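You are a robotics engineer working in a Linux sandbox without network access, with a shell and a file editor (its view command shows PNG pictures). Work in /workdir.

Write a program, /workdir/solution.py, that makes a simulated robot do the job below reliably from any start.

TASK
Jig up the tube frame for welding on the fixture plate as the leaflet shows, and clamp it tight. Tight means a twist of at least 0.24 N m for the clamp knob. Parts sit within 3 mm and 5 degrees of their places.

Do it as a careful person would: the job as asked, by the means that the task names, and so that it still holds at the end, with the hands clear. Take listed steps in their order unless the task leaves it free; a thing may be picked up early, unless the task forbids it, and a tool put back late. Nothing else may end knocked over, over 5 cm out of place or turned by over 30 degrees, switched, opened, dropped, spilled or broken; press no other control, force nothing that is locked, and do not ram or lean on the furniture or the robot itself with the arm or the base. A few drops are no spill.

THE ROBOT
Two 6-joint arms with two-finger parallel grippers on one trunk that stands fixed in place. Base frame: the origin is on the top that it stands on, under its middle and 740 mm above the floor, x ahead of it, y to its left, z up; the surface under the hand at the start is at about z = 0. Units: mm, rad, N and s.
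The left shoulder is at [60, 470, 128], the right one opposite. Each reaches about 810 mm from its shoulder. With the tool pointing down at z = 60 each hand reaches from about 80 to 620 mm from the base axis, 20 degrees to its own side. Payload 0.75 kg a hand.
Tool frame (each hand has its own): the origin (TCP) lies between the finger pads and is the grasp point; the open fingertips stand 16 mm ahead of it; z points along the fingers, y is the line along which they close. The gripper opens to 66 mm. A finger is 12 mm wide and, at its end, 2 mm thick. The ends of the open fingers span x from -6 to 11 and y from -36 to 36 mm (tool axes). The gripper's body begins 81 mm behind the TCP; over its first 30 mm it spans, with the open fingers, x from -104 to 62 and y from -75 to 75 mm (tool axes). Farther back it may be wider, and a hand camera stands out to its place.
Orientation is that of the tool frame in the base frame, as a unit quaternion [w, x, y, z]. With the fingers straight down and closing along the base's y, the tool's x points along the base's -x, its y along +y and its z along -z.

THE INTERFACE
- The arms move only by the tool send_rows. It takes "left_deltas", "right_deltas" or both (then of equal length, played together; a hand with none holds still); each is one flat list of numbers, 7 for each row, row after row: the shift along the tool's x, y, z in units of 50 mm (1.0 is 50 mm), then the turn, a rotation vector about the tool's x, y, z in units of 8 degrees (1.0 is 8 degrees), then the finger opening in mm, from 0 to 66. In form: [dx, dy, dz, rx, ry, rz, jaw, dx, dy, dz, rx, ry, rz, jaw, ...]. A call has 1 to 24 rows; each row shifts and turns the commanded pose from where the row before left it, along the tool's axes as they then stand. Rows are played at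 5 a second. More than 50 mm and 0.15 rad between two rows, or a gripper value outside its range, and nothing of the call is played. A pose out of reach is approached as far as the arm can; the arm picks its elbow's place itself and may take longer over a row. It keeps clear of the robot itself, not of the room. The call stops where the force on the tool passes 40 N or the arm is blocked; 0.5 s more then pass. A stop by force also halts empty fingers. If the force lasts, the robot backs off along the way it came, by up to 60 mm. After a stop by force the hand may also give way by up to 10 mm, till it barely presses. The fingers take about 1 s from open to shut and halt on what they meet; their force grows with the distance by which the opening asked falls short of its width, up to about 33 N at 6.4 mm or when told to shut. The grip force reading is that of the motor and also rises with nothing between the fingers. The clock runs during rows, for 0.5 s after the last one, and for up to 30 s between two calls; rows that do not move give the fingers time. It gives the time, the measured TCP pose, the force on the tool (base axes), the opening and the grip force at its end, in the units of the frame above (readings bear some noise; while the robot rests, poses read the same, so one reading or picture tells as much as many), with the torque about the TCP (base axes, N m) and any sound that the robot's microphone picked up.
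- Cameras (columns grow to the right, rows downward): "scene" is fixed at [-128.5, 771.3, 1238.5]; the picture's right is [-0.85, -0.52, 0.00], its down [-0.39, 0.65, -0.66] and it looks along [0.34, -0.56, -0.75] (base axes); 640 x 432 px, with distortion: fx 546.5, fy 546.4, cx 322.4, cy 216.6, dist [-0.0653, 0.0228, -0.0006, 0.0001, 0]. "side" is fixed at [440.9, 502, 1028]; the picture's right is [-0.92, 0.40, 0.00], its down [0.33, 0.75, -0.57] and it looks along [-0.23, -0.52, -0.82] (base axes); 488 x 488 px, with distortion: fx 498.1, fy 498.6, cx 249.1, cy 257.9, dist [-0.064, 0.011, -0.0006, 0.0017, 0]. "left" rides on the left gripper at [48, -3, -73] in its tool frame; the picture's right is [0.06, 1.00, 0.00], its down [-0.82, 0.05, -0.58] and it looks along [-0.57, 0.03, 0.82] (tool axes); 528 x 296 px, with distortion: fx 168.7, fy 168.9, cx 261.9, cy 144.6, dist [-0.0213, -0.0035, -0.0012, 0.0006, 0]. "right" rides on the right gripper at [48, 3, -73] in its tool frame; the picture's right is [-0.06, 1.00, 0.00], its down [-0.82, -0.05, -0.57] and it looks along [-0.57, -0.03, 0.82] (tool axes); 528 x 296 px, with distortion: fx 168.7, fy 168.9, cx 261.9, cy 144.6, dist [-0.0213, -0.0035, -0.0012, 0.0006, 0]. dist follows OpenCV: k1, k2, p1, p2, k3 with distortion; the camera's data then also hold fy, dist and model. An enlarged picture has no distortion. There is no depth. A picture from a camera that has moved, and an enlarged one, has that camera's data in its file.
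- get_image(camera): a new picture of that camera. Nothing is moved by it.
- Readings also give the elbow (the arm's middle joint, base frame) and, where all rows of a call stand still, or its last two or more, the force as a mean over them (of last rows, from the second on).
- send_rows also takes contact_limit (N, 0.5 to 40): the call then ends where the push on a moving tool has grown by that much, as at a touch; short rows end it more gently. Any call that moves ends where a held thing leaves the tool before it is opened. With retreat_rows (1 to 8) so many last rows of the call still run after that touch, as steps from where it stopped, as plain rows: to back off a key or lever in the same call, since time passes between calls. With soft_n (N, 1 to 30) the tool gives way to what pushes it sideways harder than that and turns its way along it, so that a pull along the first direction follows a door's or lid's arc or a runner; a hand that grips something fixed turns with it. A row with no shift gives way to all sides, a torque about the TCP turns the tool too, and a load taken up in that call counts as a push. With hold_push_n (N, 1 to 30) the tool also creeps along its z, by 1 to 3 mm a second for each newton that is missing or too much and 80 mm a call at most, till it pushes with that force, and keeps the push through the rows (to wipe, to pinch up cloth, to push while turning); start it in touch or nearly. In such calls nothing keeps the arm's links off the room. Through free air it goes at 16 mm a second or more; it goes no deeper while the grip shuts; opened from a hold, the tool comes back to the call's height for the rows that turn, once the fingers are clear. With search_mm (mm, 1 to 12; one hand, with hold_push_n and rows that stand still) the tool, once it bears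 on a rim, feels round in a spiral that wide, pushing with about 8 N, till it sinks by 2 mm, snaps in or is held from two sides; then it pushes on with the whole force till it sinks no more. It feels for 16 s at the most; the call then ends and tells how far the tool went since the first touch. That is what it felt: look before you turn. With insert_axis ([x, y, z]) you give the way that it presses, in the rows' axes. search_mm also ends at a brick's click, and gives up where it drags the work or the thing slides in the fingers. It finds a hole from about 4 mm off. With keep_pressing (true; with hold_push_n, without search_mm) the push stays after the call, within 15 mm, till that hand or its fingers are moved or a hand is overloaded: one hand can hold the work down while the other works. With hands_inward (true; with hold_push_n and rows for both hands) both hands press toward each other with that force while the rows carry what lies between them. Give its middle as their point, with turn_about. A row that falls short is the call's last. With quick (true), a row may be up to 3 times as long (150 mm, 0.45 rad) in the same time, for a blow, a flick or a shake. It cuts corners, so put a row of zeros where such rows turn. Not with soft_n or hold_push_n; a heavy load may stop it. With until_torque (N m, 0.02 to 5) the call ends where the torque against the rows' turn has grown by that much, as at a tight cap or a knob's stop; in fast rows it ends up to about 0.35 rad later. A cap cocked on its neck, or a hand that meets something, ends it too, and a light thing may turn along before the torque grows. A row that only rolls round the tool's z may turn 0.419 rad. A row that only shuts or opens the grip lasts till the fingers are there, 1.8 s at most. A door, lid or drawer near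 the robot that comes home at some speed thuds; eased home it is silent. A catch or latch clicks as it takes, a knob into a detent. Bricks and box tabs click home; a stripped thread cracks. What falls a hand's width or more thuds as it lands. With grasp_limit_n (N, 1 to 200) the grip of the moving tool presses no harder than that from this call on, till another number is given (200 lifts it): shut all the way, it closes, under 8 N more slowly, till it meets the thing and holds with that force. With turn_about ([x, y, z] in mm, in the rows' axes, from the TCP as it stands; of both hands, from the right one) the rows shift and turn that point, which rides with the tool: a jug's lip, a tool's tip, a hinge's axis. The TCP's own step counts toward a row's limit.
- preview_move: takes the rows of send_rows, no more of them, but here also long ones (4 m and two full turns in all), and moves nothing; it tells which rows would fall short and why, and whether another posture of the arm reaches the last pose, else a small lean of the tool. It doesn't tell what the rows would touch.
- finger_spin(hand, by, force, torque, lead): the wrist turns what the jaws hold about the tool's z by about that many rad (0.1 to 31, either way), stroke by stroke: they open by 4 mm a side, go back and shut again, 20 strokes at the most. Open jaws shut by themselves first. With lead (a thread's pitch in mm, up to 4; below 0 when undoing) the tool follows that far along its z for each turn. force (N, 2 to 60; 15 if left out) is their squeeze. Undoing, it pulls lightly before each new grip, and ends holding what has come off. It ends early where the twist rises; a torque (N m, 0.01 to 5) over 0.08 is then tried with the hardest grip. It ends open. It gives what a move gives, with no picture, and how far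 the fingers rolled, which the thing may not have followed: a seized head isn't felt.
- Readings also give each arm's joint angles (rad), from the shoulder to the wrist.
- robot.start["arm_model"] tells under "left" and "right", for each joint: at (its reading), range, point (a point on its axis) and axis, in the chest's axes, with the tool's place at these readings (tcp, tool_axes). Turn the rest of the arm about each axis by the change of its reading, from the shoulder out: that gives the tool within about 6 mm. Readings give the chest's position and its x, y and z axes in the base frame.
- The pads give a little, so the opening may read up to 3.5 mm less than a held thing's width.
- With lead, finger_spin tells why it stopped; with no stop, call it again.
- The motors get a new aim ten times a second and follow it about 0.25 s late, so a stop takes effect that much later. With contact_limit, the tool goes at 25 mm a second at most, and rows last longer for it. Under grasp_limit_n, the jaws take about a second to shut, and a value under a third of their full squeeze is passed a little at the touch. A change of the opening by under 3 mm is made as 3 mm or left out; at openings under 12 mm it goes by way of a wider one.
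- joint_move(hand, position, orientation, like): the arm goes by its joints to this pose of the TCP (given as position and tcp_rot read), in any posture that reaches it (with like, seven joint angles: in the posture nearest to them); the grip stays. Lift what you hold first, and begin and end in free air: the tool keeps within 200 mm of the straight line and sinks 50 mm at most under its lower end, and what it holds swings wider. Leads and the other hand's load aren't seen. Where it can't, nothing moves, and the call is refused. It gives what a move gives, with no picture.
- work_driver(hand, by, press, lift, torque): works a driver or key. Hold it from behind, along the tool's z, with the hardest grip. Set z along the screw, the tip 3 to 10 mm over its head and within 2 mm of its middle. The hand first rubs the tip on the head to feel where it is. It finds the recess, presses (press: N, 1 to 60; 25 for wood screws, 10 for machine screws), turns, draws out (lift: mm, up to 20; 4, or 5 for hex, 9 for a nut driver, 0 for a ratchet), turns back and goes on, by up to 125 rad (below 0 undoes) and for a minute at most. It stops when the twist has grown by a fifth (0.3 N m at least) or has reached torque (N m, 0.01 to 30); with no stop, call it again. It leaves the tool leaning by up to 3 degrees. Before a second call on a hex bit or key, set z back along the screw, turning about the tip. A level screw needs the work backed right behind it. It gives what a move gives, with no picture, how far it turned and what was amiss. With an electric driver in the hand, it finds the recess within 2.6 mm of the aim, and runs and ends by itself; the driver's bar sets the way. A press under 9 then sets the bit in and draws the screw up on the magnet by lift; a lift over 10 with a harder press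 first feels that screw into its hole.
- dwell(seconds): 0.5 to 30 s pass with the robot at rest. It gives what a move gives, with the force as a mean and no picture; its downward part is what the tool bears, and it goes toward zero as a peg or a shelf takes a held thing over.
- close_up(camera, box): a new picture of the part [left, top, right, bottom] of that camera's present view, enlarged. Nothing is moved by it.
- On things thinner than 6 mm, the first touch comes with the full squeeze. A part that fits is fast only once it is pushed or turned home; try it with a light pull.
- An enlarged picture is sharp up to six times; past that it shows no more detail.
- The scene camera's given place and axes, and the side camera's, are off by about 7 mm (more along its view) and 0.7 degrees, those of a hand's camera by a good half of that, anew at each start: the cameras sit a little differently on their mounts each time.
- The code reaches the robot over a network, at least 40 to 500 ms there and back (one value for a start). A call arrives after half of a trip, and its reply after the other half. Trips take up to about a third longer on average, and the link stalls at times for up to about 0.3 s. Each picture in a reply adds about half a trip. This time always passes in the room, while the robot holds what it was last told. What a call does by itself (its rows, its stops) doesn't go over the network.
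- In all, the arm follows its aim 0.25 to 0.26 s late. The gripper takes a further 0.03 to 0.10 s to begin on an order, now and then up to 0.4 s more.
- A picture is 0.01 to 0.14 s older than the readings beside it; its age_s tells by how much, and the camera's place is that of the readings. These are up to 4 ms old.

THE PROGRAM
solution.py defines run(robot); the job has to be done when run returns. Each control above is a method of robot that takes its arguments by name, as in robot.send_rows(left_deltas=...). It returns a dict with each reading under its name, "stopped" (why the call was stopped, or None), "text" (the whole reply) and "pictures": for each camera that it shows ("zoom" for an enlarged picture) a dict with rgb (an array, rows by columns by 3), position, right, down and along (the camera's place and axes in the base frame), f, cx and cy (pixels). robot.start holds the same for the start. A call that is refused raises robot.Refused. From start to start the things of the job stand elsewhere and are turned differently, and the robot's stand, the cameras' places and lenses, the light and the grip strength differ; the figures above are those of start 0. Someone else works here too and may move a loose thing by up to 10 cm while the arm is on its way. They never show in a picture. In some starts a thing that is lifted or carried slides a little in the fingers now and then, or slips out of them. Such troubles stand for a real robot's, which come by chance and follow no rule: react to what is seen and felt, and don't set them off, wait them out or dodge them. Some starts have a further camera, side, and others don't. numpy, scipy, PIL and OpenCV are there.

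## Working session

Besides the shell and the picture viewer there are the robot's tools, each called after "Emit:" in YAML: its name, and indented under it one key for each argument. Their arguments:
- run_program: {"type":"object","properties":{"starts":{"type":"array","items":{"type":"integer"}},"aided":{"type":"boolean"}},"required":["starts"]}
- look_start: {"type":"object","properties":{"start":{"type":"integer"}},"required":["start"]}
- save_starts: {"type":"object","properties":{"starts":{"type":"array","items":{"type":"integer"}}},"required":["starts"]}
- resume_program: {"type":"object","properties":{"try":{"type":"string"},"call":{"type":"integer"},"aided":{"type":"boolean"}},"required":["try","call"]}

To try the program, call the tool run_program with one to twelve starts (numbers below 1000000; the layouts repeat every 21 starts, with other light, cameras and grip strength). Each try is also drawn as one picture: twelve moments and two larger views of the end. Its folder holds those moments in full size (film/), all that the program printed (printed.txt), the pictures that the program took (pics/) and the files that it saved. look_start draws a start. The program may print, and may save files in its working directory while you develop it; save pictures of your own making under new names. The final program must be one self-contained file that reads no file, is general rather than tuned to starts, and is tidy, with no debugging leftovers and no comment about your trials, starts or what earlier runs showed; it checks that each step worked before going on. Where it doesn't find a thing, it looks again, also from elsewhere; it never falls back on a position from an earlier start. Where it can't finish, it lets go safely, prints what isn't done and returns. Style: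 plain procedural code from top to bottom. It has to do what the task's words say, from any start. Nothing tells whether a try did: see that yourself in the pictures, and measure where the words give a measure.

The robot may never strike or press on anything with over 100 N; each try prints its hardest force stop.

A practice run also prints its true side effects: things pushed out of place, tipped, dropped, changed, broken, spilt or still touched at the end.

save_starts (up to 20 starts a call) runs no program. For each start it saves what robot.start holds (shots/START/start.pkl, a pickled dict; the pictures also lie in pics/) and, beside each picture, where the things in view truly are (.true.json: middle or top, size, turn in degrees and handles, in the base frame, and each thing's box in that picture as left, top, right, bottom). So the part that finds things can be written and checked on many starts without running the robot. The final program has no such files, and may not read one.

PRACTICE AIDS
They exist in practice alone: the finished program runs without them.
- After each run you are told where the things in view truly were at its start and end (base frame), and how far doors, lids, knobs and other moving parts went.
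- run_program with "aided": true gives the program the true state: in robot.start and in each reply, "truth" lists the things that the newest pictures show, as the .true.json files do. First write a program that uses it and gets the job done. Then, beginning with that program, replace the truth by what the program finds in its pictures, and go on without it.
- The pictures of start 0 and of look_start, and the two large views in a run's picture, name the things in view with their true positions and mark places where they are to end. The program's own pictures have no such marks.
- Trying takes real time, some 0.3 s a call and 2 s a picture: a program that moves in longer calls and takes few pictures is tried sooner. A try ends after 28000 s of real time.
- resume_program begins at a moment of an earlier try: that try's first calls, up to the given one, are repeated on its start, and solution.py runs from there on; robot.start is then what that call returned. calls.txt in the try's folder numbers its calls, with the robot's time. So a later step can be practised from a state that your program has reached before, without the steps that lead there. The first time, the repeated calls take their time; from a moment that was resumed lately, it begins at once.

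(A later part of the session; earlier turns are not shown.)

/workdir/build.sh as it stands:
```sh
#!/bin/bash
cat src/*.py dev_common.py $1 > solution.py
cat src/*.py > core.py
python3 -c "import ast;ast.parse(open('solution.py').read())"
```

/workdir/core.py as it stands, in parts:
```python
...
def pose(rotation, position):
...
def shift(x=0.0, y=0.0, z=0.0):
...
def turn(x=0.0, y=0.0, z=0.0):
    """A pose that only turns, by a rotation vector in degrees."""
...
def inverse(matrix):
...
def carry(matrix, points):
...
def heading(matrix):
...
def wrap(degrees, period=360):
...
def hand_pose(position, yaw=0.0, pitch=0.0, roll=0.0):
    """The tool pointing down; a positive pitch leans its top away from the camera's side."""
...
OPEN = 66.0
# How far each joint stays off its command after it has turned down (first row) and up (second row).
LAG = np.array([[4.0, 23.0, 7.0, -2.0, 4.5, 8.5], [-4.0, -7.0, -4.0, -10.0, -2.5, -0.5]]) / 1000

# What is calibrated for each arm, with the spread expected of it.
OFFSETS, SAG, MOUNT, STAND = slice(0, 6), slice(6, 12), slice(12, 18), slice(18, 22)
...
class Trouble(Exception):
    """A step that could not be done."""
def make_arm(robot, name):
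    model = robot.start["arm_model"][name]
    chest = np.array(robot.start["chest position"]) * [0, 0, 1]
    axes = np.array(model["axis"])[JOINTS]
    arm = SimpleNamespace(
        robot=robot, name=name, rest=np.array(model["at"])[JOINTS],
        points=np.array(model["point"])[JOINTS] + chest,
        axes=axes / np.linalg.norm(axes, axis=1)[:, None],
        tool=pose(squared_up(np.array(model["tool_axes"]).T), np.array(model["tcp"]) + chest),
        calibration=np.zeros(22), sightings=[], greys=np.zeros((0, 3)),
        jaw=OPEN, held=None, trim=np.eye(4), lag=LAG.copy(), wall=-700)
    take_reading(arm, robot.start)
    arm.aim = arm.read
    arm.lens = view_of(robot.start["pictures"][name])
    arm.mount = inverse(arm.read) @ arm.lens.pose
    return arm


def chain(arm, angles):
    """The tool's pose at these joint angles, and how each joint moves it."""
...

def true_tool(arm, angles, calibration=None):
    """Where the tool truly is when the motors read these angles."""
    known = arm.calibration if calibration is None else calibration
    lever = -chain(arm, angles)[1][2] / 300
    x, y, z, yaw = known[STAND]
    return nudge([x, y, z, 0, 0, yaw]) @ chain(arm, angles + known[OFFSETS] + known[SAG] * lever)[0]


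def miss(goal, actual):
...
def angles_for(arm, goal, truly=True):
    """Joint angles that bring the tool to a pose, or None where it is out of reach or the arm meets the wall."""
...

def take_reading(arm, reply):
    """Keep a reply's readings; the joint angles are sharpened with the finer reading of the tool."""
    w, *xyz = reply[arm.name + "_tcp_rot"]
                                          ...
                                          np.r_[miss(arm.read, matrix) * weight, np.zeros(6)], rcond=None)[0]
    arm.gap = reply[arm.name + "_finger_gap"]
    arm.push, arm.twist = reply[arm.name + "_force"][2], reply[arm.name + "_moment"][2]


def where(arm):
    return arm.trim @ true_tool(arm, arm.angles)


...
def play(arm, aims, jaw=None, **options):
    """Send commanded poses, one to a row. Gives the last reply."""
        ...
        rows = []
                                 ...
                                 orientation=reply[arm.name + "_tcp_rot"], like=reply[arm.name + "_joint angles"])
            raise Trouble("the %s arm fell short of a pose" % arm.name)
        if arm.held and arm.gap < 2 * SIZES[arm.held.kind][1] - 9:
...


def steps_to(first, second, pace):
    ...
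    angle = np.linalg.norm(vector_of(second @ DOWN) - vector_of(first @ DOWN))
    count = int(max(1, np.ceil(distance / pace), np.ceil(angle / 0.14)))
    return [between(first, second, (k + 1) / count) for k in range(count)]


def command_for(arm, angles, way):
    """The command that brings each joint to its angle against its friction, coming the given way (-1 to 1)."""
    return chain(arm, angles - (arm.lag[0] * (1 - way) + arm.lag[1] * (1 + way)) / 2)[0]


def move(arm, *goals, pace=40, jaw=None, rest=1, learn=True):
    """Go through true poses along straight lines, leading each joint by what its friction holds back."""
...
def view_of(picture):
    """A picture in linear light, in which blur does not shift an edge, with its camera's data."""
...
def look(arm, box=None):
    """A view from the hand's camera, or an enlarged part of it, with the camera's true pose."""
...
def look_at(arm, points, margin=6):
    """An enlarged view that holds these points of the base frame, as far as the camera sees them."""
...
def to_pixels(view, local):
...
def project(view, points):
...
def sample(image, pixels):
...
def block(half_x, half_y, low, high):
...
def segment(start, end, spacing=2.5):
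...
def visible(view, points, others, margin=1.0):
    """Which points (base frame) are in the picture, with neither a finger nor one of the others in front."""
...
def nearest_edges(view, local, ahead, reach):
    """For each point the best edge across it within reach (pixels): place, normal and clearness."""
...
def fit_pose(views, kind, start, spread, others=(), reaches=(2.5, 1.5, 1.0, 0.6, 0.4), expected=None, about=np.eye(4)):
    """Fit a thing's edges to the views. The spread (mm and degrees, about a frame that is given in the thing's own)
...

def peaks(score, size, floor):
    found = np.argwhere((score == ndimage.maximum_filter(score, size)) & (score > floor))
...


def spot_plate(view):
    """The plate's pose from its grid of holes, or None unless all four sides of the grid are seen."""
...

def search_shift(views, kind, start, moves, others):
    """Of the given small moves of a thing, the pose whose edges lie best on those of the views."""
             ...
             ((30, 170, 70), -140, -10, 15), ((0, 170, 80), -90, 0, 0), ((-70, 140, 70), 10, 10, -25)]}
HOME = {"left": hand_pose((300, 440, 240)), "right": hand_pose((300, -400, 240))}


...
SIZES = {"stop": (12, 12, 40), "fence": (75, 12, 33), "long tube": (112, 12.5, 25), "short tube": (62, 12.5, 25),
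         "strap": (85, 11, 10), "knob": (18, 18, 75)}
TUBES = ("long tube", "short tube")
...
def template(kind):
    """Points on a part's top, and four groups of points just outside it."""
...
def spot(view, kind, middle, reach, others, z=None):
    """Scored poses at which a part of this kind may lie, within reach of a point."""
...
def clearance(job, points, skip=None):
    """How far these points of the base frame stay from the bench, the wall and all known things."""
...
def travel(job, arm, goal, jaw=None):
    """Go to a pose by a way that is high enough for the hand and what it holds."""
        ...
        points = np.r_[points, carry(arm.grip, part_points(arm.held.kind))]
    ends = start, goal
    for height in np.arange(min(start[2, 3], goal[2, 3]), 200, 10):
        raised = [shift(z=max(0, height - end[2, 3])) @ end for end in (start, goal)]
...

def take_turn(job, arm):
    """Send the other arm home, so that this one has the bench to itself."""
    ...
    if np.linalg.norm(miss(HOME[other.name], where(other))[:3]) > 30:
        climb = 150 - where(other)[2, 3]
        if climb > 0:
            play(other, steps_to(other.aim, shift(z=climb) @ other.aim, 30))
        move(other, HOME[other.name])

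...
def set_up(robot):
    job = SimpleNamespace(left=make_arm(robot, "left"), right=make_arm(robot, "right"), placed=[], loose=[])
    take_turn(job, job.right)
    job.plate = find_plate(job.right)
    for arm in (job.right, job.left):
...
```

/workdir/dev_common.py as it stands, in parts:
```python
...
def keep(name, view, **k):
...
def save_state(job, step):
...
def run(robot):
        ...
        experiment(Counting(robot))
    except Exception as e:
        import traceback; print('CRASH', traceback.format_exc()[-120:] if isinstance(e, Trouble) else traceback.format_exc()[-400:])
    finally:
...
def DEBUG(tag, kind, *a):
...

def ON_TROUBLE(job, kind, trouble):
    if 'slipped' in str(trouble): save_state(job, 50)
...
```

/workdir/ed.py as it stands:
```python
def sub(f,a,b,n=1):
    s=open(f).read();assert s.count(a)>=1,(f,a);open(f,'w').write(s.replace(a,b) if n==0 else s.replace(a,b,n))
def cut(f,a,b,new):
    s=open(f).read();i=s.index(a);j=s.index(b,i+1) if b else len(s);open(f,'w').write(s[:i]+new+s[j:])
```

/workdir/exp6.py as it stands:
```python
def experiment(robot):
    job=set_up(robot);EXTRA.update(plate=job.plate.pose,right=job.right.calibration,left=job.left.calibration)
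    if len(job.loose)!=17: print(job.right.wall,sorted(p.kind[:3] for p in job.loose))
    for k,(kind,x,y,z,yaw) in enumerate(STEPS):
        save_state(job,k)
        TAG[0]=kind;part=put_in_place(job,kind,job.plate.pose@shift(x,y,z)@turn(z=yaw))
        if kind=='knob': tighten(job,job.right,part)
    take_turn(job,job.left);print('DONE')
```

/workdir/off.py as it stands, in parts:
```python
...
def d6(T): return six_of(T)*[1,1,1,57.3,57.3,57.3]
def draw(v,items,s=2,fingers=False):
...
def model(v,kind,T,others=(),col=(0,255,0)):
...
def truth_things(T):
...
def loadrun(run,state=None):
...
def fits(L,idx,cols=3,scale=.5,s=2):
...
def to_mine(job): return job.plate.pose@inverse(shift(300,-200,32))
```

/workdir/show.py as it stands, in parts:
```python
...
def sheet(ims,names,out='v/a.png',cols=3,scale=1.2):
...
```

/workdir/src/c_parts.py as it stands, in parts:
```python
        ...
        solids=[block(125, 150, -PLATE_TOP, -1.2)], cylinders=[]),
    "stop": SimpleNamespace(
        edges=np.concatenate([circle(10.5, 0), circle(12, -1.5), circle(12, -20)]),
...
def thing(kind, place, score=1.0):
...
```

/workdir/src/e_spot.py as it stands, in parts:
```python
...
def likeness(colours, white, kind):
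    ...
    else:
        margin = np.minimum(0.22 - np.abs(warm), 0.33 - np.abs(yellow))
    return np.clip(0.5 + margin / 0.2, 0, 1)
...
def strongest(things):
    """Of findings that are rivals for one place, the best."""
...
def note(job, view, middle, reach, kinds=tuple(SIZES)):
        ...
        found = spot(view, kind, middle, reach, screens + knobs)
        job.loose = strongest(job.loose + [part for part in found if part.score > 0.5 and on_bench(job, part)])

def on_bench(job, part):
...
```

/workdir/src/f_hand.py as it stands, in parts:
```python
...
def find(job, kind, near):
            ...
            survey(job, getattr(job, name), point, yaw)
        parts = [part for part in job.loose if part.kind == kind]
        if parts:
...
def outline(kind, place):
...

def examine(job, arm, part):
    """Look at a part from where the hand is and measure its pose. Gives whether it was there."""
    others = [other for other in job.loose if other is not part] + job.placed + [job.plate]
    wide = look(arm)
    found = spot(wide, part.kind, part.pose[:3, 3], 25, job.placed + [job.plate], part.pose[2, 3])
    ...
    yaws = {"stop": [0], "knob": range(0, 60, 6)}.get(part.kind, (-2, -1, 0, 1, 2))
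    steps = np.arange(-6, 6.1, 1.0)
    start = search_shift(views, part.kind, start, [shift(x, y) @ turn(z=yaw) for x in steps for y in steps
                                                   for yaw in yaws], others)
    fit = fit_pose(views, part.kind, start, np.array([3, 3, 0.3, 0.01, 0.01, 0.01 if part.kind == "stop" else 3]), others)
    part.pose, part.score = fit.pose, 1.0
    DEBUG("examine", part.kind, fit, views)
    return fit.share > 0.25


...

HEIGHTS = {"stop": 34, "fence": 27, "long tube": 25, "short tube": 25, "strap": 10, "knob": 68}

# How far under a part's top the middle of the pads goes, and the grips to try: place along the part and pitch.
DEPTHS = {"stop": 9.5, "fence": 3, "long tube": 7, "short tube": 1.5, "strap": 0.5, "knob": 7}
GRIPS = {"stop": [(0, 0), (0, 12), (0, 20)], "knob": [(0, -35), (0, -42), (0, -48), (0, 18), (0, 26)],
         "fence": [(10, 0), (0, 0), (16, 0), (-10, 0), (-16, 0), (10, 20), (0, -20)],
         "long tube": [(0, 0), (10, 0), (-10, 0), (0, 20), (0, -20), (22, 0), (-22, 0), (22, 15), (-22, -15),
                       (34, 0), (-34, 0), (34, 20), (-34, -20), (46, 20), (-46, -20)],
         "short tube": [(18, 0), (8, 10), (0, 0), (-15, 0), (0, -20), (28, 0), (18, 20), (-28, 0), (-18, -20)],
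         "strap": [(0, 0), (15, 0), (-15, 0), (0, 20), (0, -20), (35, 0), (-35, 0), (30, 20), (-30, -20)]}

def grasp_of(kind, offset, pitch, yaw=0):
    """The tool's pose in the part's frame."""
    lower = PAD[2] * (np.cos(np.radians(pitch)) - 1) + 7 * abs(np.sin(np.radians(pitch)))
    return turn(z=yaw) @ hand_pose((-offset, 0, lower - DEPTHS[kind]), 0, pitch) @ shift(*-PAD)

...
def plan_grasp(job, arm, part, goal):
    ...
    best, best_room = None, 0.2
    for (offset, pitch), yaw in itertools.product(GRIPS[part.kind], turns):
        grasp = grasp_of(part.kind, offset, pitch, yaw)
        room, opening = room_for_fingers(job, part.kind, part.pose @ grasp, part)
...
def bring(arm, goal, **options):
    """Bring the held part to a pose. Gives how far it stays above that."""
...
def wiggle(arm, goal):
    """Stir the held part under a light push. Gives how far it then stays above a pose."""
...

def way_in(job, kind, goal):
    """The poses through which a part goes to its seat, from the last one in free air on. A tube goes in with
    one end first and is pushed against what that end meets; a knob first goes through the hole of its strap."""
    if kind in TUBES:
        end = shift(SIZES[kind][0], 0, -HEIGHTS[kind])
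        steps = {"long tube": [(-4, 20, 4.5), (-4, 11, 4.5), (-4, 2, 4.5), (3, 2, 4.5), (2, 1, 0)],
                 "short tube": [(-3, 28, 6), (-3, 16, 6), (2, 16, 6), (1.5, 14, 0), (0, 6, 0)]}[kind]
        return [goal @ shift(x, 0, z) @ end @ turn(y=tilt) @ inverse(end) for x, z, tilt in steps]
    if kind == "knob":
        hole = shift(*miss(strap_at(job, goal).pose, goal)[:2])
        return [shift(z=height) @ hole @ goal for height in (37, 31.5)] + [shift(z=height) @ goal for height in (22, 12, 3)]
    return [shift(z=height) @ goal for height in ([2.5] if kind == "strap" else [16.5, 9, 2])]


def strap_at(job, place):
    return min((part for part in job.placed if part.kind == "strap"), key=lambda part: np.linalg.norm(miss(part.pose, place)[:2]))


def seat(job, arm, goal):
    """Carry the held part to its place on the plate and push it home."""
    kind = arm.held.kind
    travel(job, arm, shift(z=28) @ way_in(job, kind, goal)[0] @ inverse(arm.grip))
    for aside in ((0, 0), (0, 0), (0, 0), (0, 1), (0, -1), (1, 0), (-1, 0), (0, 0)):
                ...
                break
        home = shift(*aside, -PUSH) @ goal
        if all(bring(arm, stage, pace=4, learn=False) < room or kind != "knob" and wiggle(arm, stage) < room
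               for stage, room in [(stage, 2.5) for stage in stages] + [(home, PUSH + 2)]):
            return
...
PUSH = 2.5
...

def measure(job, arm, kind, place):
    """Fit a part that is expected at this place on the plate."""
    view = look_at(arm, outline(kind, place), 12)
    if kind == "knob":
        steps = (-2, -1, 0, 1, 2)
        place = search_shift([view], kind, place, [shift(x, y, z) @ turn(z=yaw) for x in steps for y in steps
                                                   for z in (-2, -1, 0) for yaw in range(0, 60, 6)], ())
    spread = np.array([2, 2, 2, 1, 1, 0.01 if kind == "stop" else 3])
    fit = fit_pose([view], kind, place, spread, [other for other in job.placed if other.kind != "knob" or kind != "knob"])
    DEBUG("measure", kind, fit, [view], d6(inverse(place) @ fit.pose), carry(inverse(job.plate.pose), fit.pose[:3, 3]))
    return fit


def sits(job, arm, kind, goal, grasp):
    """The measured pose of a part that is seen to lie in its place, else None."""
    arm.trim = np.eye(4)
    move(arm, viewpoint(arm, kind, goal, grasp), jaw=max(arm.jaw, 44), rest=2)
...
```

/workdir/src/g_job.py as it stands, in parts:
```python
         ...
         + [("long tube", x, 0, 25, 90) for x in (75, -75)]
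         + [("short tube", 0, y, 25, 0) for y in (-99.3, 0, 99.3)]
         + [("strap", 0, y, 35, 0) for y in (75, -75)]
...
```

```bash
cd /workdir && cat an25.py | head -40; cat cnt.py; grep -n "measure short\|FAIL\|seated short" runs/020_start{2,3}/notes.txt | cut -c1-190
```

```text
from off import *
R=pickle.load(open('v/lag.pkl','rb'))
rows=[];ys=[];js=[];N=len(R)
for k,(run,d) in enumerate(R.items()):
    D=pickle.load(open(f'runs/{run}/log.pkl','rb'));arm=make_arm(SimpleNamespace(start=D['extra']),'right')
    C=[c for c in D['calls'] if c['arm']=='right'][1:]
    stop=next((i for i,c in enumerate(C) if c['r']['stopped']),len(C))
    if run.endswith('3'): stop=min(stop,215)
    for i,c in enumerate(d[:stop]):
        if c['n']<5 or (abs(c['f'][2])>6): continue
        M,J=chain(arm,c['q']);p=M[:3,3]-arm.read[:3,3]
        G=np.eye(6);G[:3,3:]=-np.array([[0,-p[2],p[1]],[p[2],0,-p[0]],[-p[1],p[0],0]]);B=np.linalg.solve(J,G)
        for j in range(6):
            if abs(c['dq'][j])>.004 and abs(c['dq'][j])<.1 and np.sign(c['dq'][j])==np.sign(c['dc'][j]):
                r=np.zeros(24+6*N);r[24+6*k:30+6*k]=B[j];s=np.sign(c['dq'][j]);r[j]=s;r[6+j]=c['lever'][j];r[12+j]=s*abs(c['lever'][j]);r[18+j]=c['lever'][j]*c['held']*{'stop':.5,'fence':1.5,'long tube':1,'short tube':.55,'strap':1.2,'knob':.2,'':0}[c['tag']]
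                rows.append(r);ys.append(c['e'][j]);js.append(j)
A,y,js=np.array(rows),np.array(ys),np.array(js);w=np.ones(len(y))
for _ in range(8):
    P=np.diag([.01]*6+[.05]*6+[.5]*6+[.05]*6+([1e-3]*3+[.2]*3)*N)
    x=np.linalg.lstsq(np.r_[A*w[:,None],P],np.r_[y*w,np.zeros(len(P))],rcond=None)[0];r=y-A@x;w=1/np.sqrt(1+(r/.004)**2)
print((x[:24].reshape(4,6)*1e3).round(1));print('res',np.array([1480*np.median(abs(r[js==j])) for j in range(6)]).round(1))
print(x[24:].reshape(N,6)*[1,1,1,1e3,1e3,1e3]);print(np.mean([c['lever'] for c in d],0))
import sys,re,glob
for run in sorted(glob.glob('runs/'+sys.argv[1]+'*')):
    parts=re.split(r'\d+ STATE \d+ call \d+\n',open(run+'/notes.txt').read())[1:]
    out=[]
    for p in parts:
        m=re.search(r'(?:examine|FAIL) (\w+)',p)
        out.append('%s%d%s'%(m[1][:2] if m else '-',p.count(' trim '),'w'*min(3,p.count(' wiggle '))+'F'*p.count(' FAIL ')))
    print(run[5:],*out)
runs/020_start2/notes.txt:160:234 seated short tube [0.7 1.5 -0.3 0.1 -0.1 -0.2]
runs/020_start2/notes.txt:161:238 measure short tube sh0.99 n113 #89 [-0.4 1.1 1.9 -0.4 0.5 0.0] [-0.4 -98.2 26.9]
runs/020_start2/notes.txt:180:270 seated short tube [1.0 0.4 -1.0 -0.0 -0.1 -0.5]
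runs/020_start2/notes.txt:181:274 measure short tube sh0.99 n113 #98 [-0.6 -0.0 2.2 -0.3 0.0 -0.3] [-0.6 -0.0 27.2]
runs/020_start2/notes.txt:236:335 seated short tube [-0.4 -0.7 -0.1 -0.2 0.1 -0.1]
runs/020_start2/notes.txt:237:339 measure short tube sh0.95 n108 #115 [-0.3 -0.9 2.7 -0.2 0.4 -0.4] [-0.3 98.4 27.7]
runs/020_start2/notes.txt:238:339 FAIL short tube it does not sit call 456
runs/020_start2/notes.txt:239:343 FAIL short tube there is no room to take the short tube call 461
runs/020_start2/notes.txt:240:343 FAIL short tube there is no room to take the short tube call 462
runs/020_start2/notes.txt:241:343 FAIL short tube there is no room to take the short tube call 463
runs/020_start3/notes.txt:175:229 FAIL long tube stopped in row 6 (right hand): the force on the tool passed its limit at 40 N (t call 315
runs/020_start3/notes.txt:221:297 seated short tube [0.5 1.9 0.7 0.1 -0.1 0.1]
runs/020_start3/notes.txt:222:301 measure short tube sh0.56 n55 #102 [0.1 -0.8 0.2 0.0 -0.0 -0.0] [0.1 -100.1 25.2]
runs/020_start3/notes.txt:304:381 seated short tube [2.4 0.4 0.4 0.2 -0.7 0.2]
runs/020_start3/notes.txt:305:385 measure short tube sh0.89 n102 #125 [-1.2 0.6 1.3 -0.0 0.3 0.0] [-1.2 0.6 26.3]
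runs/020_start3/notes.txt:325:418 seated short tube [0.4 -1.5 -0.0 -0.2 0.0 -0.2]
runs/020_start3/notes.txt:326:422 measure short tube sh0.98 n112 #134 [-0.4 -0.8 1.5 -0.1 0.5 -0.1] [-0.4 98.5 26.5]
```

```bash
cd /workdir
grep -n "lever" an24.py | head -3
cat > an26.py <<'E'
from off import *
import re
# apparent half sizes of tubes at their true poses
for s in (2,4,5,7):
    run=f'020_start{s}';D,L,job=loadrun(run);G=to_mine(job)
    for line in open(f'runs/{run}/notes.txt'):
        m=re.match(r'\d+ (measure|examine) (short tube|long tube) .*#(\d+)',line)
        if not m: continue
        v=L[int(m[3])];kind=m[2];T=v.fits[-1][1] if hasattr(v,'fits') else None
        if T is None: continue
        tr=[t for t in truth_things(v.truth) if t.kind==kind and np.linalg.norm((G@t.pose)[:2,3]-T[:2,3])<10]
        if not tr: continue
        P=G@tr[0].pose
        if abs(wrap(heading(P)-heading(T)))>90: P=P@turn(z=180)
        P2=shift(*T[:2,3],P[2,3])@turn(z=heading(T))
        out=[]
        hx=SIZES[kind][0]
        for a,b,n in (((-hx,-12,0),(hx,-12,0),(0,-1,0)),((-hx,12,0),(hx,12,0),(0,1,0)),((-hx,-12,0),(-hx,12,0),(-1,0,0)),((hx,-12,0),(hx,12,0),(1,0,0))):
            e=segment(a,b,2);ok=visible(v,carry(P2,e[:,:3]),[]);e=e[ok]
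            if len(e)<4: out.append(np.nan);continue
            loc=inverse(v.pose)@P2;p=carry(loc,e[:,:3])
            f,nn,cl=nearest_edges(v,p,carry(loc,e[:,:3]+.1*e[:,3:]),round(2.5*v.focal[0]/np.median(p[:,2])))
            u=to_pixels(v,p);u2=to_pixels(v,carry(loc,e[:,:3]+n));out.append(np.median(((f-u)*nn).sum(1)/((u2-u)*nn).sum(1)))
        out=np.array(out);print(s,m[1][:4],kind[:5],'width %.1f length %.1f'%(24+out[:2].sum(),2*hx+out[2:].sum()),'err',d6(inverse(P)@T)[[0,1,2,5]].round(1))
E
python3 an26.py
```

```text
13:        out.append(dict(e=c['angles']-qc,dq=c['angles']-a['angles'],dc=qc-qa,lever=-chain(arm,c['angles'])[1][2]/300,n=c['n'],q=c['angles'],z=c['true'][2,3],tag=c['tag'],held=c['r'][name+'_finger_force']>10,t=c['r']['time'],same=np.allclose(c['aim'],a['aim']),f=c['r'][name+'_force'],lag=c['lag']))
2 exam long  width 23.6 length nan err [0.9 0.5 0.1 0.7]
2 meas long  width 24.2 length 225.5 err [-2.2  0.4  0.4  0.2]
2 exam long  width 24.4 length nan err [-1.9  0.5  0.1  0. ]
2 meas long  width 24.4 length 225.5 err [-2.1  0.6  2.  -0.4]
2 exam short width 23.9 length 124.9 err [-0.5 -0.4  0.2  0.7]
2 exam short width 24.2 length nan err [-1.  -0.1  0.1  0.2]
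2 meas short width 24.4 length 125.0 err [-2.4 -0.2  1.9  0. ]
2 exam short width 24.2 length nan err [-0.6 -0.3  0.  -0.4]
2 exam short width 24.2 length nan err [-0.8  0.9  0.  -0.3]
2 meas short width 24.5 length 125.9 err [-1.6 -0.   2.2 -0.3]
2 exam short width 24.0 length 125.2 err [-0.2 -1.3  0.1  0.3]
2 exam short width 24.2 length nan err [-1.7  0.2  0.  -0.4]
2 meas short width 24.6 length 126.6 err [-2.3  0.4  2.7 -0.4]
4 exam long  width 23.8 length nan err [-1.2  0.4  0.1 -0.4]
4 meas long  width 23.8 length 226.8 err [-1.6 -0.5 -0.5  0.2]
4 exam long  width 23.7 length nan err [-1.6  0.9  0.  -0.3]
4 meas long  width 23.4 length 226.1 err [-1.6 -0.2 -2.1  0.3]
4 exam short width 24.2 length nan err [-2.2 -0.1  0.2  0. ]
4 exam short width 23.8 length nan err [-1.4  0.   0.1 -0.4]
4 meas short width 26.5 length 126.4 err [-1.  -2.   0.1 -0.4]
4 exam short width 24.2 length nan err [-2.4  0.7  0.2  0.1]
4 exam short width 23.9 length nan err [-1.7  0.4  0.1 -0.2]
4 meas short width 24.4 length 126.1 err [-1.9 -0.1  1.5  0.2]
4 exam short width 24.1 length 124.0 err [-2.5 -1.2 -0.   0.7]
4 exam short width 23.8 length 124.6 err [-1.3  0.5  0.3 -0.6]
4 meas short width 24.3 length 124.6 err [ 0.7 -0.5  1.9  0.1]
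5 exam long  width 23.7 length nan err [-0.6  0.2 -0.1 -0.6]
5 meas long  width 23.9 length 226.5 err [-2.2  0.1 -0.   0.3]
5 exam long  width 24.1 length nan err [-0.8 -0.6  0.1  0.1]
5 meas long  width 23.6 length 222.6 err [ 0.2  0.2 -1.9  0.3]
5 exam short width 24.5 length 125.3 err [-1.   0.3  0.1 -0.3]
5 exam short width 23.8 length 124.1 err [-1.   0.2  0.  -0.6]
5 meas short width 24.4 length 124.5 err [-1.3 -0.1  1.7 -0.2]
5 exam short width 24.6 length nan err [-0.2 -1.4 -0.  -0.3]
5 exam short width 23.8 length 124.1 err [-0.8 -0.4  0.   0.1]
5 meas short width 24.4 length 124.6 err [ 0.5 -0.3  2.3  0.2]
5 exam short width 24.3 length 123.3 err [ 1.1 -1.1 -0.2  0.7]
5 exam short width 23.9 length 123.8 err [-0.4 -0.2 -0.1  0.3]
5 meas short width 24.4 length 123.7 err [-1.5  0.3  1.8  0.2]
7 exam long  width 23.8 length nan err [ 1.8  0.6 -0.   0.4]
7 meas long  width 23.8 length 223.5 err [-0.5  0.1 -1.2 -0.1]
7 exam long  width 24.1 length nan err [-1.1 -0.4  0.1  0.4]
7 meas long  width 24.4 length 224.9 err [-1.  -0.2  1.8 -0.5]
7 exam short width 24.3 length nan err [ 1.4 -1.   0.  -0. ]
7 exam short width 24.1 length 124.7 err [-0.7  0.5  0.4  0.1]
7 meas short width 24.4 length 126.0 err [ 0.2  0.   1.8 -0.2]
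7 exam short width 24.3 length nan err [ 4.  -2.4  0.1 -0.9]
7 exam short width 23.6 length 124.3 err [-0.5  0.   0.1  0.6]
7 meas short width 24.4 length 122.8 err [ 0.5 -0.2  1.7  0.3]
7 exam short width 24.1 length nan err [ 2.6 -1.6 -0.   0.6]
7 exam short width 23.8 length 125.0 err [-0.8  0.1  0.2 -0.2]
7 meas short width 24.5 length 125.4 err [-1.1 -0.2  2.   0.2]
```

```bash
cd /workdir && cp -r src src_020 && cat > e1.py <<'E'
from ed import *
f='src/a_base.py'
cut(f,"# How far each joint stays off","# What is calibrated",'''# How far each joint stays off its command (rad): by friction after it has turned down (first row) and up (second row),
# and by the arm's weight.
LAG = np.outer([1, -1], [2.4, 15.0, 7.7, 1.5, 3.0, 2.1]) / 1000
DROOP = np.array([0.0, 12.6, 8.3, 10.0, 0.0, 0.0]) / 1000
HOME = {"left": hand_pose((300, 440, 240)), "right": hand_pose((300, -400, 240))}

''')
sub(f,'''    take_reading(arm, robot.start)
    arm.aim = arm.read
    arm.lens = view_of(robot.start["pictures"][name])
    arm.mount = inverse(arm.read) @ arm.lens.pose
    return arm
''','''    take_reading(arm, robot.start)
    arm.lens = view_of(robot.start["pictures"][name])
    arm.mount = inverse(arm.read) @ arm.lens.pose
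    return arm
''')
sub(f,'''def true_tool(arm, angles, calibration=None):''','''def levers(arm, angles):
    return -chain(arm, angles)[1][2] / 300


def true_tool(arm, angles, calibration=None):''')
sub(f,'''    lever = -chain(arm, angles)[1][2] / 300
    x, y, z, yaw''','''    x, y, z, yaw''')
sub(f,"known[SAG] * lever)","known[SAG] * levers(arm, angles))")
sub(f,'''def take_reading(arm, reply):''','''def within_reach(arm, goal):
    """The pose, drawn toward the arm's home as far as it takes to be reached."""
    inward = miss(HOME[arm.name], goal)[:2]
    for distance in range(0, 200, 10):
        drawn = shift(*inward * distance / (np.linalg.norm(inward) + 1e-6)) @ goal
        if angles_for(arm, drawn) is not None:
            return drawn
    raise Trouble("a pose is out of the %s arm's reach" % arm.name)


def take_reading(arm, reply):''')
sub(f,'''    arm.gap = reply[arm.name + "_finger_gap"]
''','''    arm.reply, arm.gap = reply, reply[arm.name + "_finger_gap"]
''')
sub(f,'''def where(arm):''','''def anchor(arm):
    """Command the arm to the pose that it reads, so that its commanded pose is known."""
    arm.aim = arm.read
    position, orientation, like = [arm.reply[arm.name + key] for key in ("_position", "_tcp_rot", "_joint angles")]
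    try:
        take_reading(arm, arm.robot.joint_move(hand=arm.name, position=position, orientation=orientation, like=like))
    except arm.robot.Refused as refused:
        DEBUG("anchor", arm.name, str(refused))


def where(arm):''')
cut(f,'''            arm.aim = arm.read
            arm.robot.joint_move(''','''            raise Trouble("the %s arm fell''','''            anchor(arm)
''')
sub(f,"np.ceil(angle / 0.14)","np.ceil(angle / min(0.14, pace / 160))")
sub(f,'''    return chain(arm, angles - (arm.lag[0] * (1 - way) + arm.lag[1] * (1 + way)) / 2)[0]''','''    lag = (arm.lag[0] * (1 - way) + arm.lag[1] * (1 + way)) / 2 + DROOP * levers(arm, angles)
    return chain(arm, angles - lag)[0]''')
sub('src/d_calib.py','''HOME = {"left": hand_pose((300, 440, 240)), "right": hand_pose((300, -400, 240))}
''','')
cut('src/d_calib.py','def peaks(','def spot_plate','')
sub('src/g_job.py','''    take_turn(job, job.right)
    job.plate''','''    for arm in (job.left, job.right):
        anchor(arm)
    take_turn(job, job.right)
    job.plate''')
f='src/f_hand.py'
cut(f,"    ends = start, goal\n","def take_turn",'''    for height in np.arange(min(start[2, 3], goal[2, 3]), max(200, start[2, 3] + 1), 10):
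        first, last = [shift(z=max(0, height - end[2, 3])) @ end for end in (start, goal)]
        swept = np.concatenate([carry(step, points) for step in steps_to(first, last, 15)])
        if clearance(job, swept[swept[:, 1] > job.right.wall + 50]) > 32:
            break
    corners = [first] * int(first[2, 3] > start[2, 3] + 3)
    corners += [step for step in steps_to(first, last, 50)[:-1] if angles_for(arm, step) is None]
    corners += [last] * int(last[2, 3] > goal[2, 3] + 3)
    move(arm, *[within_reach(arm, corner) for corner in corners], goal, jaw=jaw, rest=2)


''')
sub(f,'''        climb = 150 - where(other)[2, 3]
        if climb > 0:
            play(other, steps_to(other.aim, shift(z=climb) @ other.aim, 30))
        move(other, HOME[other.name])''','''        travel(job, other, HOME[other.name])''')
sub('src/g_job.py','''    take_turn(job, job.right)
    job.plate''','''    move(job.left, HOME["left"])
    job.plate''')
E
python3 e1.py; ./build.sh exp6.py; grep -n "def take_turn" -A7 core.py
```

```text
877:def take_turn(job, arm):
878-    """Send the other arm home, so that this one has the bench to itself."""
879-    other = job.left if arm is job.right else job.right
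880-    if np.linalg.norm(miss(HOME[other.name], where(other))[:3]) > 30:
881-        travel(job, other, HOME[other.name])
882-
883-
884-# ---------------------------------------------------------------- looking for parts
```

```bash
cd /workdir && cat > e2.py <<'E'
from ed import *
f='src/f_hand.py'
sub(f,'"long tube": 7, "short tube": 1.5,','"long tube": 7, "short tube": 7.5,')
sub(f,'''def grasp_of(kind, offset, pitch, yaw=0):''','''SHALLOW = 6


def grasp_of(kind, offset, pitch, yaw=0, rise=0):''')
sub(f,"lower - DEPTHS[kind])","lower + rise - DEPTHS[kind])")
sub(f,'''    for (offset, pitch), yaw in itertools.product(GRIPS[part.kind], turns):
        grasp = grasp_of(part.kind, offset, pitch, yaw)''','''    rises = (0, SHALLOW) if part.kind in TUBES else (0,)
    for rise, (offset, pitch), yaw in itertools.product(rises, GRIPS[part.kind], turns):
        grasp = grasp_of(part.kind, offset, pitch, yaw, rise)''')
cut(f,"def way_in(","def strap_at",'''def way_in(job, kind, goal):
    """The poses through which a part goes to its seat, from the last one in free air on. A tube goes in with
    one end first and is pushed against what that end meets; a knob first goes through the hole of its strap."""
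    if kind == "knob":
        hole = shift(*miss(strap_at(job, goal).pose, goal)[:2])
        return [shift(z=z) @ hole @ goal for z in (37, 31.5)] + [shift(z=z) @ goal for z in (22, 12, 3, -PUSH)]
    if kind not in TUBES:
        return [shift(z=z) @ goal for z in ([2.5, -PUSH] if kind == "strap" else [16.5, 9, 2, -PUSH])]
    inward = round(carry(inverse(goal), job.plate.pose[:3, 3])[1] / 100)
    # Each step: the leading end's place along, across and above its seat, then the tilt and the turn about that end.
    if kind == "long tube":
        steps = [(-4, 0, 20, 4.5, 0), (-4, 0, 11, 4.5, 0), (-4, 0, 2, 4.5, 0), (3, 0, 2, 4.5, 0), (2, 0, 1, 0, 0),
                 (0, 0, -PUSH, 0, 0)]
    else:
        aside, skew = (2.5 * inward, 0) if inward else (2.2, 2)
        steps = [(x, aside, z, tilt, skew) for x, z, tilt in ((-3, 28, 6), (-3, 16, 6), (2, 16, 6), (1.5, 14, 0))]
        steps += [(0, 2.5 * inward, 6, 0, 0), (0, -2.5 * inward, 2, 0, 0), (0, -2 * inward, -PUSH, 0, 0)]
    end = shift(SIZES[kind][0], 0, -HEIGHTS[kind])
    return [goal @ shift(x, y, z) @ end @ turn(z=skew) @ turn(y=tilt) @ inverse(end) for x, y, z, tilt, skew in steps]


''')
sub(f,'''        home = shift(*aside, -PUSH) @ goal
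        if all(bring(arm, stage, pace=4, learn=False) < room or kind != "knob" and wiggle(arm, stage) < room
               for stage, room in [(stage, 2.5) for stage in stages] + [(home, PUSH + 2)]):''','''        if all(bring(arm, stage, pace=4, learn=False) < room or kind != "knob" and wiggle(arm, stage) < room
               for stage, room in zip(stages, [2.5] * (len(stages) - 1) + [PUSH + 2])):''')
cut(f,"def measure(","def sits(",'''def measure(job, arm, kind, place):
    """Fit a part that is expected at this place on the plate."""
    view = look_at(arm, outline(kind, place), 12)
    others = [other for other in job.placed if other.kind != "knob" or kind != "knob"] + [socket(kind, place)]
    if kind == "knob":
        steps = (-2, -1, 0, 1, 2)
        moves = [shift(x, y, z) @ turn(z=yaw) for x in steps for y in steps for z in (-2, -1, 0) for yaw in range(0, 60, 6)]
    else:
        moves = [shift(x, y) @ turn(z=yaw) for x in range(-6, 7) for y in range(-6, 7) for yaw in (-2, -1, 0, 1, 2)]
    spread = np.array([2, 2, 0.2 if kind in TUBES else 2, 1, 1, 0.01 if kind == "stop" else 3])
    fit = fit_pose([view], kind, search_shift([view], kind, place, moves, others), spread, others)
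    DEBUG("measure", kind, fit, [view], d6(inverse(place) @ fit.pose), carry(inverse(job.plate.pose), fit.pose[:3, 3]))
    return fit


''')
sub(f,'''    others = [other for other in job.loose if other is not part] + job.placed + [job.plate]
    wide = look(arm)''','''    others = [other for other in job.loose if other is not part] + job.placed + [job.plate, socket(part.kind, part.pose)]
    wide = look(arm)''')
sub(f,'''def examine(job, arm, part):''','''def socket(kind, place):
    """What hides the pin or the shaft of a part that stands in a hole."""
    return thing("socket", place @ shift(z=-SHOULDERS[kind] - 1.5))


def examine(job, arm, part):''')
sub(f,'''HEIGHTS = {"stop": 34''','''SHOULDERS = {"stop": 20, "fence": 13, "long tube": 25, "short tube": 25, "strap": 10, "knob": 27}
HEIGHTS = {"stop": 34''')
sub('src/c_parts.py','''    "stop": Simple''','''    "socket": SimpleNamespace(solids=[block(80, 20, -50, 0)]),
    "stop": Simple''')
sub('src/g_job.py',"(-99.3, 0, 99.3)","(-100, 0, 100)")
E
python3 e2.py; ./build.sh exp6.py
cat > an27.py <<'E'
from off import *
import re
ims=[];nm=[]
for s in (4,5,7):
    run=f'020_start{s}';D,L,job=loadrun(run);G=to_mine(job)
    for line in open(f'runs/{run}/notes.txt'):
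        m=re.match(r'\d+ (examine) (knob) .*#(\d+)',line)
        if not m: continue
        v=L[int(m[3])];T=v.fits[-1][1];w=L[int(m[3])-1]
        tr=min((G@t.pose for t in truth_things(v.truth) if t.kind=='knob'),key=lambda P:np.linalg.norm(P[:2,3]-T[:2,3]))
        f=spot(w,'knob',tr[:3,3],25,[],75);start=f[0].pose;o=[socket('knob',start)]
        st=np.arange(-8,8.1,1.)
        a=search_shift([v],'knob',start,[shift(x,y)@turn(z=yaw) for x in st for y in st for yaw in range(0,60,6)],o)
        fit=fit_pose([v],'knob',a,np.array([3,3,.3,.01,.01,3]),o)
        print(s,line[:40].strip(),'spot',(start-tr)[:3,3].round(1),'old',(T-tr)[:3,3].round(1),'new',(fit.pose-tr)[:3,3].round(1),round(fit.share,2))
        ims.append(draw(v,[model(v,'knob',fit.pose,o)],s=1));nm.append(f'{s}')
sheet(ims,nm,cols=3,scale=1)
E
python3 an27.py
```

```text
4 340 examine knob sh0.30 n43 #123 spot [5. 9. 0.] old [73.5  6.4 -0. ] new [-3.  1.  0.] 0.0
4 397 examine knob sh0.17 n20 #135 spot [1. 9. 0.] old [3.4 8.9 0. ] new [-0.7  0.7 -0.2] 0.58
4 400 examine knob sh0.53 n77 #138 spot [1. 9. 0.] old [-0.8  0.5 -0.2] new [-0.8  0.5 -0.2] 0.56
5 397 examine knob sh0.57 n86 #131 spot [5. 9. 0.] old [74.5  2.8 -0.1] new [-3.  1.  0.] 0.0
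5 459 examine knob sh0.55 n81 #143 spot [1. 9. 0.] old [-0.2  0.2 -0.1] new [-0.2  0.1 -0.1] 0.59
7 364 examine knob sh0.60 n87 #130 spot [5. 7. 0.] old [74.5  2.1  0.1] new [-3. -1.  0.] 0.0
7 427 examine knob sh0.55 n82 #142 spot [1. 7. 0.] old [-0.4 -0.1  0.1] new [-0.4 -0.1  0.1] 0.6
```

```bash
cd /workdir && python3 - <<'E'
from ed import *
sub('src/f_hand.py',"    steps = np.arange(-6, 6.1, 1.0)\n","    steps = range(-11, 12) if part.kind == \"knob\" else range(-6, 7)\n")
E
./build.sh exp6.py
cat > an28.py <<'E'
from off import *
import re,glob,collections
sh=collections.defaultdict(list)
for run in sorted(glob.glob('runs/020*')):
    D,L,job=loadrun(run[5:],0)
    print(run[5:],*['%s%.2f'%(p.kind[:3],p.score) for p in sorted(job.loose,key=lambda p:p.score)[:6]])
    for line in open(run+'/notes.txt'):
        m=re.match(r'\d+ (examine|measure) (\w+).* sh(\S+)',line)
        if m: sh[m[1],m[2]].append(float(m[3]))
for k,v in sh.items(): print(k,sorted(v)[:5],np.median(v))
D,L,job=loadrun('020_start7',0);v=[v for v in L if v.arm=='left' and v.name==''][-1]
P=[t for t in truth_things(v.truth) if t.kind=='short tube' and t.pose[1,3]>170][0];P.pose=to_mine(job)@P.pose
c=sample(v.image,project(v,carry(P.pose,template('short tube')[0]))[None])[0];l=np.log(c+.002)-v.white
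print(np.c_[c,l[:,0]-l[:,1],l[:,1]-l[:,2]][::4],v.white,[(p.pose[:2,3],p.score) for p in spot(v,'short tube',P.pose[:3,3],30,[])])
E
python3 an28.py
```

```text
020_start1 str0.70 str0.70 fen0.71 sto0.83 sto0.86 sto0.86
020_start2 sho0.50 str0.64 lon0.67 str0.69 fen0.77 lon0.81
020_start3 sho0.53 fen0.55 str0.57 str0.60 kno0.64 kno0.66
020_start4 str0.63 str0.65 kno0.71 sho0.79 fen0.82 kno0.83
020_start5 str0.54 str0.64 kno0.64 kno0.67 sho0.78 fen0.78
020_start7 str0.57 fen0.63 str0.77 sho0.77 kno0.80 sho0.81
('examine', 'stop') [0.67, 0.68, 0.68, 0.71, 0.71] 0.85
('measure', 'stop') [0.83, 0.87, 0.88, 0.88, 0.89] 0.93
('examine', 'fence') [0.89, 0.9, 0.91, 0.91, 0.92] 0.93
('measure', 'fence') [0.92, 0.92, 0.92, 0.92, 0.93] 0.935
('examine', 'long') [0.79, 0.79, 0.8, 0.81, 0.83] 0.83
('measure', 'long') [0.9, 0.91, 0.93, 0.94, 0.94] 0.955
('examine', 'short') [0.18, 0.21, 0.21, 0.64, 0.7] 0.815
('measure', 'short') [0.5, 0.56, 0.83, 0.89, 0.9] 0.96
('examine', 'strap') [0.68, 0.98, 0.99, 1.0, 1.0] 1.0
('measure', 'strap') [0.99, 1.0, 1.0, 1.0, 1.0] 1.0
('examine', 'knob') [0.17, 0.3, 0.46, 0.47, 0.53] 0.53
('measure', 'knob') [0.52, 0.55, 0.55, 0.56, 0.56] 0.595
[[0.77 0.93 0.95 0.02 0.07]
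 [0.95 1.   1.   0.17 0.1 ]
 [1.   1.   0.99 0.22 0.11]
 [1.   1.   1.   0.21 0.1 ]
 [1.   1.   1.   0.22 0.1 ]] [-0.22  0.    0.1 ] []
```

```bash
cd /workdir && cat > e3.py <<'E'
from ed import *
f='src/e_spot.py'
sub(f,"margin = np.minimum(0.22 - np.abs(warm), 0.33 - np.abs(yellow))","margin = np.maximum(np.minimum(0.22 - np.abs(warm), 0.33 - np.abs(yellow)), colours.min(-1) - 0.75)")
sub(f,'''        job.loose = strongest(job.loose + [part for part in found if part.score > 0.5 and on_bench(job, part)])''','''        sure = 0.6 if kind in TUBES else 0.5
        job.loose = strongest(job.loose + [part for part in found if part.score > sure and on_bench(job, part)])''')
f='src/f_hand.py'
sub(f,"parts = [part for part in job.loose if part.kind == kind]","parts = [part for part in job.loose if part.kind == kind and part.score > 0]")
sub(f,'''    part.pose, part.score = fit.pose, 1.0
    DEBUG("examine", part.kind, fit, views)
    return fit.share > 0.25''','''    DEBUG("examine", part.kind, fit, views)
    part.pose, part.score = (fit.pose, 1.0) if fit.share > 0.35 else (part.pose, 0.0)
    return part.score > 0''')
f='dev_common.py'
cut(f,"def ON_TROUBLE",None,'''class Halt(BaseException): pass
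HALT=[True]
def ON_TROUBLE(job, kind, trouble):
    DEBUG('FAIL', kind, str(trouble)[:80], 'call %d' % job.right.robot.n)
    slipped = 'slipped' in str(trouble)
    if slipped: save_state(job, 50)
    r = job.right.robot.close_up(camera='scene', box=[200, 70, 540, 300]); v = view_of(r['pictures']['zoom']); keep('scene ' + kind, v, truth=r.get('truth'))
    if slipped and HALT[0]: raise Halt
''')
sub(f,"    except Exception as e:\n","    except Halt: pass\n    except Exception as e:\n")
E
python3 e3.py; ./build.sh exp6.py
```

```text
(no output)
```

Emit:
run_program:
  starts: [8,9,10]
  aided: true

```text
start 8: the program ran to its end; ended at 831 s after 508 calls; force stops 0; side effects: none; picture: runs/021_start8/film.png
truly, at the start (base frame, mm): round stop middle [385.0, -423.0, 23.0], turned -93.0 degrees; round stop middle [382.0, -480.0, 23.0], turned -93.0 degrees; round stop middle [380.0, -536.0, 23.0], turned -93.0 degrees; round stop middle [440.0, -425.0, 23.0], turned -93.0 degrees; round stop middle [437.0, -482.0, 23.0], turned -93.0 degrees; round stop middle [434.0, -539.0, 23.0], turned -93.0 degrees; fence bar middle [265.0, -417.0, 20.0], turned -93.0 degrees; fence bar middle [262.0, -474.0, 20.0], turned -93.0 degrees; long tube middle [187.0, -11.0, 13.0], turned 6.0 degrees; long tube middle [242.0, 45.0, 13.0], turned -2.0 degrees; short tube middle [197.0, 115.0, 13.0], turned 5.0 degrees; short tube middle [403.0, 121.0, 13.0], turned -26.0 degrees; short tube middle [320.0, 211.0, 13.0], turned -8.0 degrees; clamp strap middle [459.0, -52.0, 5.0], turned -82.0 degrees; clamp strap middle [468.0, -264.0, 5.0], turned -84.0 degrees; clamp knob middle [214.0, -535.0, 41.0], turned -93.0 degrees
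truly, at the end (base frame, mm): round stop middle [400.0, -125.0, 35.0], turned -94.0 degrees; round stop middle [250.0, -175.0, 35.0], turned -93.0 degrees; round stop middle [400.0, -275.0, 35.0], turned -93.0 degrees; round stop middle [200.0, -125.0, 35.0], turned -94.0 degrees; round stop middle [350.0, -225.0, 35.0], turned -94.0 degrees; round stop middle [200.0, -275.0, 35.0], turned -93.0 degrees; fence bar middle [300.0, -75.0, 32.0], turned -90.0 degrees; fence bar middle [300.0, -325.0, 32.0], turned -90.0 degrees; long tube middle [375.0, -199.0, 45.0], turned 91.0 degrees; long tube middle [225.0, -199.0, 45.0], turned -90.0 degrees; short tube middle [300.0, -299.0, 45.0], turned 0.0 degrees; short tube middle [403.0, 121.0, 13.0], turned -26.0 degrees; short tube middle [302.0, -295.0, 70.0], turned 0.0 degrees; clamp strap middle [459.0, -52.0, 5.0], turned -82.0 degrees; clamp strap middle [468.0, -264.0, 5.0], turned -84.0 degrees; clamp knob middle [214.0, -535.0, 41.0], turned -93.0 degrees
-600.0 ['fen', 'fen', 'kno', 'kno', 'lon', 'lon', 'sho', 'sho', 'sto', 'sto', 'sto', 'sto', 'sto', 'sto', 'str', 'str']
short tube: it does not sit
short tube: the short tube does not go into its place
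short tube: no short tube was found
short tube: no short tube was found
CRASH   raise Trouble("the %s could not be put in place" % kind)
<run_path>.Trouble: the short tube could not be put in place

start 9: the program ran to its end; ended at 612 s after 385 calls; force stops 0; side effects: none; picture: runs/021_start9/film.png
truly, at the start (base frame, mm): round stop middle [421.0, -416.0, 23.0], turned -90.0 degrees; round stop middle [420.0, -473.0, 23.0], turned -90.0 degrees; round stop middle [420.0, -530.0, 23.0], turned -90.0 degrees; round stop middle [476.0, -416.0, 23.0], turned -90.0 degrees; round stop middle [475.0, -473.0, 23.0], turned -90.0 degrees; round stop middle [475.0, -530.0, 23.0], turned -90.0 degrees; fence bar middle [301.0, -415.0, 20.0], turned -90.0 degrees; fence bar middle [300.0, -472.0, 20.0], turned -90.0 degrees; long tube middle [222.0, -13.0, 13.0], turned -4.0 degrees; long tube middle [282.0, 52.0, 13.0], turned 4.0 degrees; short tube middle [241.0, 114.0, 13.0], turned 2.0 degrees; short tube middle [383.0, 141.0, 13.0], turned -1.0 degrees; short tube middle [224.0, 185.0, 13.0], turned 13.0 degrees; clamp strap middle [465.0, -42.0, 5.0], turned -90.0 degrees; clamp strap middle [474.0, -286.0, 5.0], turned -95.0 degrees; clamp knob middle [255.0, -535.0, 41.0], turned -90.0 degrees
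truly, at the end (base frame, mm): round stop middle [400.0, -125.0, 35.0], turned -90.0 degrees; round stop middle [200.0, -275.0, 35.0], turned -90.0 degrees; round stop middle [350.0, -225.0, 35.0], turned -90.0 degrees; round stop middle [200.0, -125.0, 35.0], turned -90.0 degrees; round stop middle [250.0, -175.0, 35.0], turned -90.0 degrees; round stop middle [400.0, -275.0, 35.0], turned -89.0 degrees; fence bar middle [300.0, -75.0, 32.0], turned -90.0 degrees; fence bar middle [300.0, -325.0, 32.0], turned -90.0 degrees; long tube middle [375.0, -199.0, 45.0], turned -90.0 degrees; long tube middle [374.0, -206.0, 70.0], turned 90.0 degrees; short tube middle [241.0, 114.0, 13.0], turned 2.0 degrees; short tube middle [383.0, 141.0, 13.0], turned -1.0 degrees; short tube middle [224.0, 185.0, 13.0], turned 13.0 degrees; clamp strap middle [465.0, -42.0, 5.0], turned -90.0 degrees; clamp strap middle [474.0, -286.0, 5.0], turned -95.0 degrees; clamp knob middle [256.0, -535.0, 41.0], turned -90.0 degrees
-592.0 ['fen', 'fen', 'kno', 'kno', 'lon', 'lon', 'sho', 'sho', 'sto', 'sto', 'sto', 'sto', 'sto', 'sto', 'str', 'str']
long tube: it does not sit
long tube: the long tube does not go into its place
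long tube: no long tube was found
long tube: no long tube was found
CRASH    raise Trouble("the %s could not be put in place" % kind)
<run_path>.Trouble: the long tube could not be put in place

start 10: the program ran to its end; ended at 829 s after 483 calls; force stops 1, the hardest at 43 N; side effects: none; picture: runs/021_start10/film.png
truly, at the start (base frame, mm): round stop middle [384.0, -410.0, 23.0], turned -95.0 degrees; round stop middle [379.0, -466.0, 23.0], turned -95.0 degrees; round stop middle [374.0, -523.0, 23.0], turned -95.0 degrees; round stop middle [438.0, -414.0, 23.0], turned -95.0 degrees; round stop middle [434.0, -471.0, 23.0], turned -95.0 degrees; round stop middle [429.0, -528.0, 23.0], turned -95.0 degrees; fence bar middle [264.0, -399.0, 20.0], turned -95.0 degrees; fence bar middle [259.0, -456.0, 20.0], turned -95.0 degrees; long tube middle [320.0, 8.0, 13.0], turned -1.0 degrees; long tube middle [279.0, 55.0, 13.0], turned 1.0 degrees; short tube middle [233.0, 101.0, 13.0], turned -1.0 degrees; short tube middle [416.0, 132.0, 13.0], turned 12.0 degrees; short tube middle [148.0, 147.0, 13.0], turned 4.0 degrees; clamp strap middle [487.0, -30.0, 5.0], turned -84.0 degrees; clamp strap middle [464.0, -224.0, 5.0], turned -106.0 degrees; clamp knob middle [209.0, -515.0, 41.0], turned -95.0 degrees
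truly, at the end (base frame, mm): round stop middle [400.0, -125.0, 35.0], turned -94.0 degrees; round stop middle [250.0, -175.0, 35.0], turned -94.0 degrees; round stop middle [400.0, -275.0, 35.0], turned -100.0 degrees; round stop middle [200.0, -125.0, 35.0], turned -93.0 degrees; round stop middle [350.0, -225.0, 35.0], turned -95.0 degrees; round stop middle [200.0, -275.0, 35.0], turned -94.0 degrees; fence bar middle [300.0, -75.0, 32.0], turned -90.0 degrees; fence bar middle [300.0, -325.0, 32.0], turned -90.0 degrees; long tube middle [374.0, -201.0, 45.0], turned -88.0 degrees; long tube middle [225.0, -199.0, 45.0], turned 90.0 degrees; short tube middle [302.0, -300.0, 45.0], turned 0.0 degrees; short tube middle [305.0, -292.0, 70.0], turned -1.0 degrees; short tube middle [301.0, -294.0, 95.0], turned 0.0 degrees; clamp strap middle [487.0, -30.0, 5.0], turned -84.0 degrees; clamp strap middle [464.0, -224.0, 5.0], turned -106.0 degrees; clamp knob middle [209.0, -515.0, 41.0], turned -95.0 degrees
short tube: it does not sit
short tube: the short tube is not where it was
short tube: the short tube does not go into its place
short tube: stopped in row 8 (right hand): the force on the tool passed 
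CRASH   raise Trouble("the %s could not be put in place" % kind)
<run_path>.Trouble: the short tube could not be put in place
```

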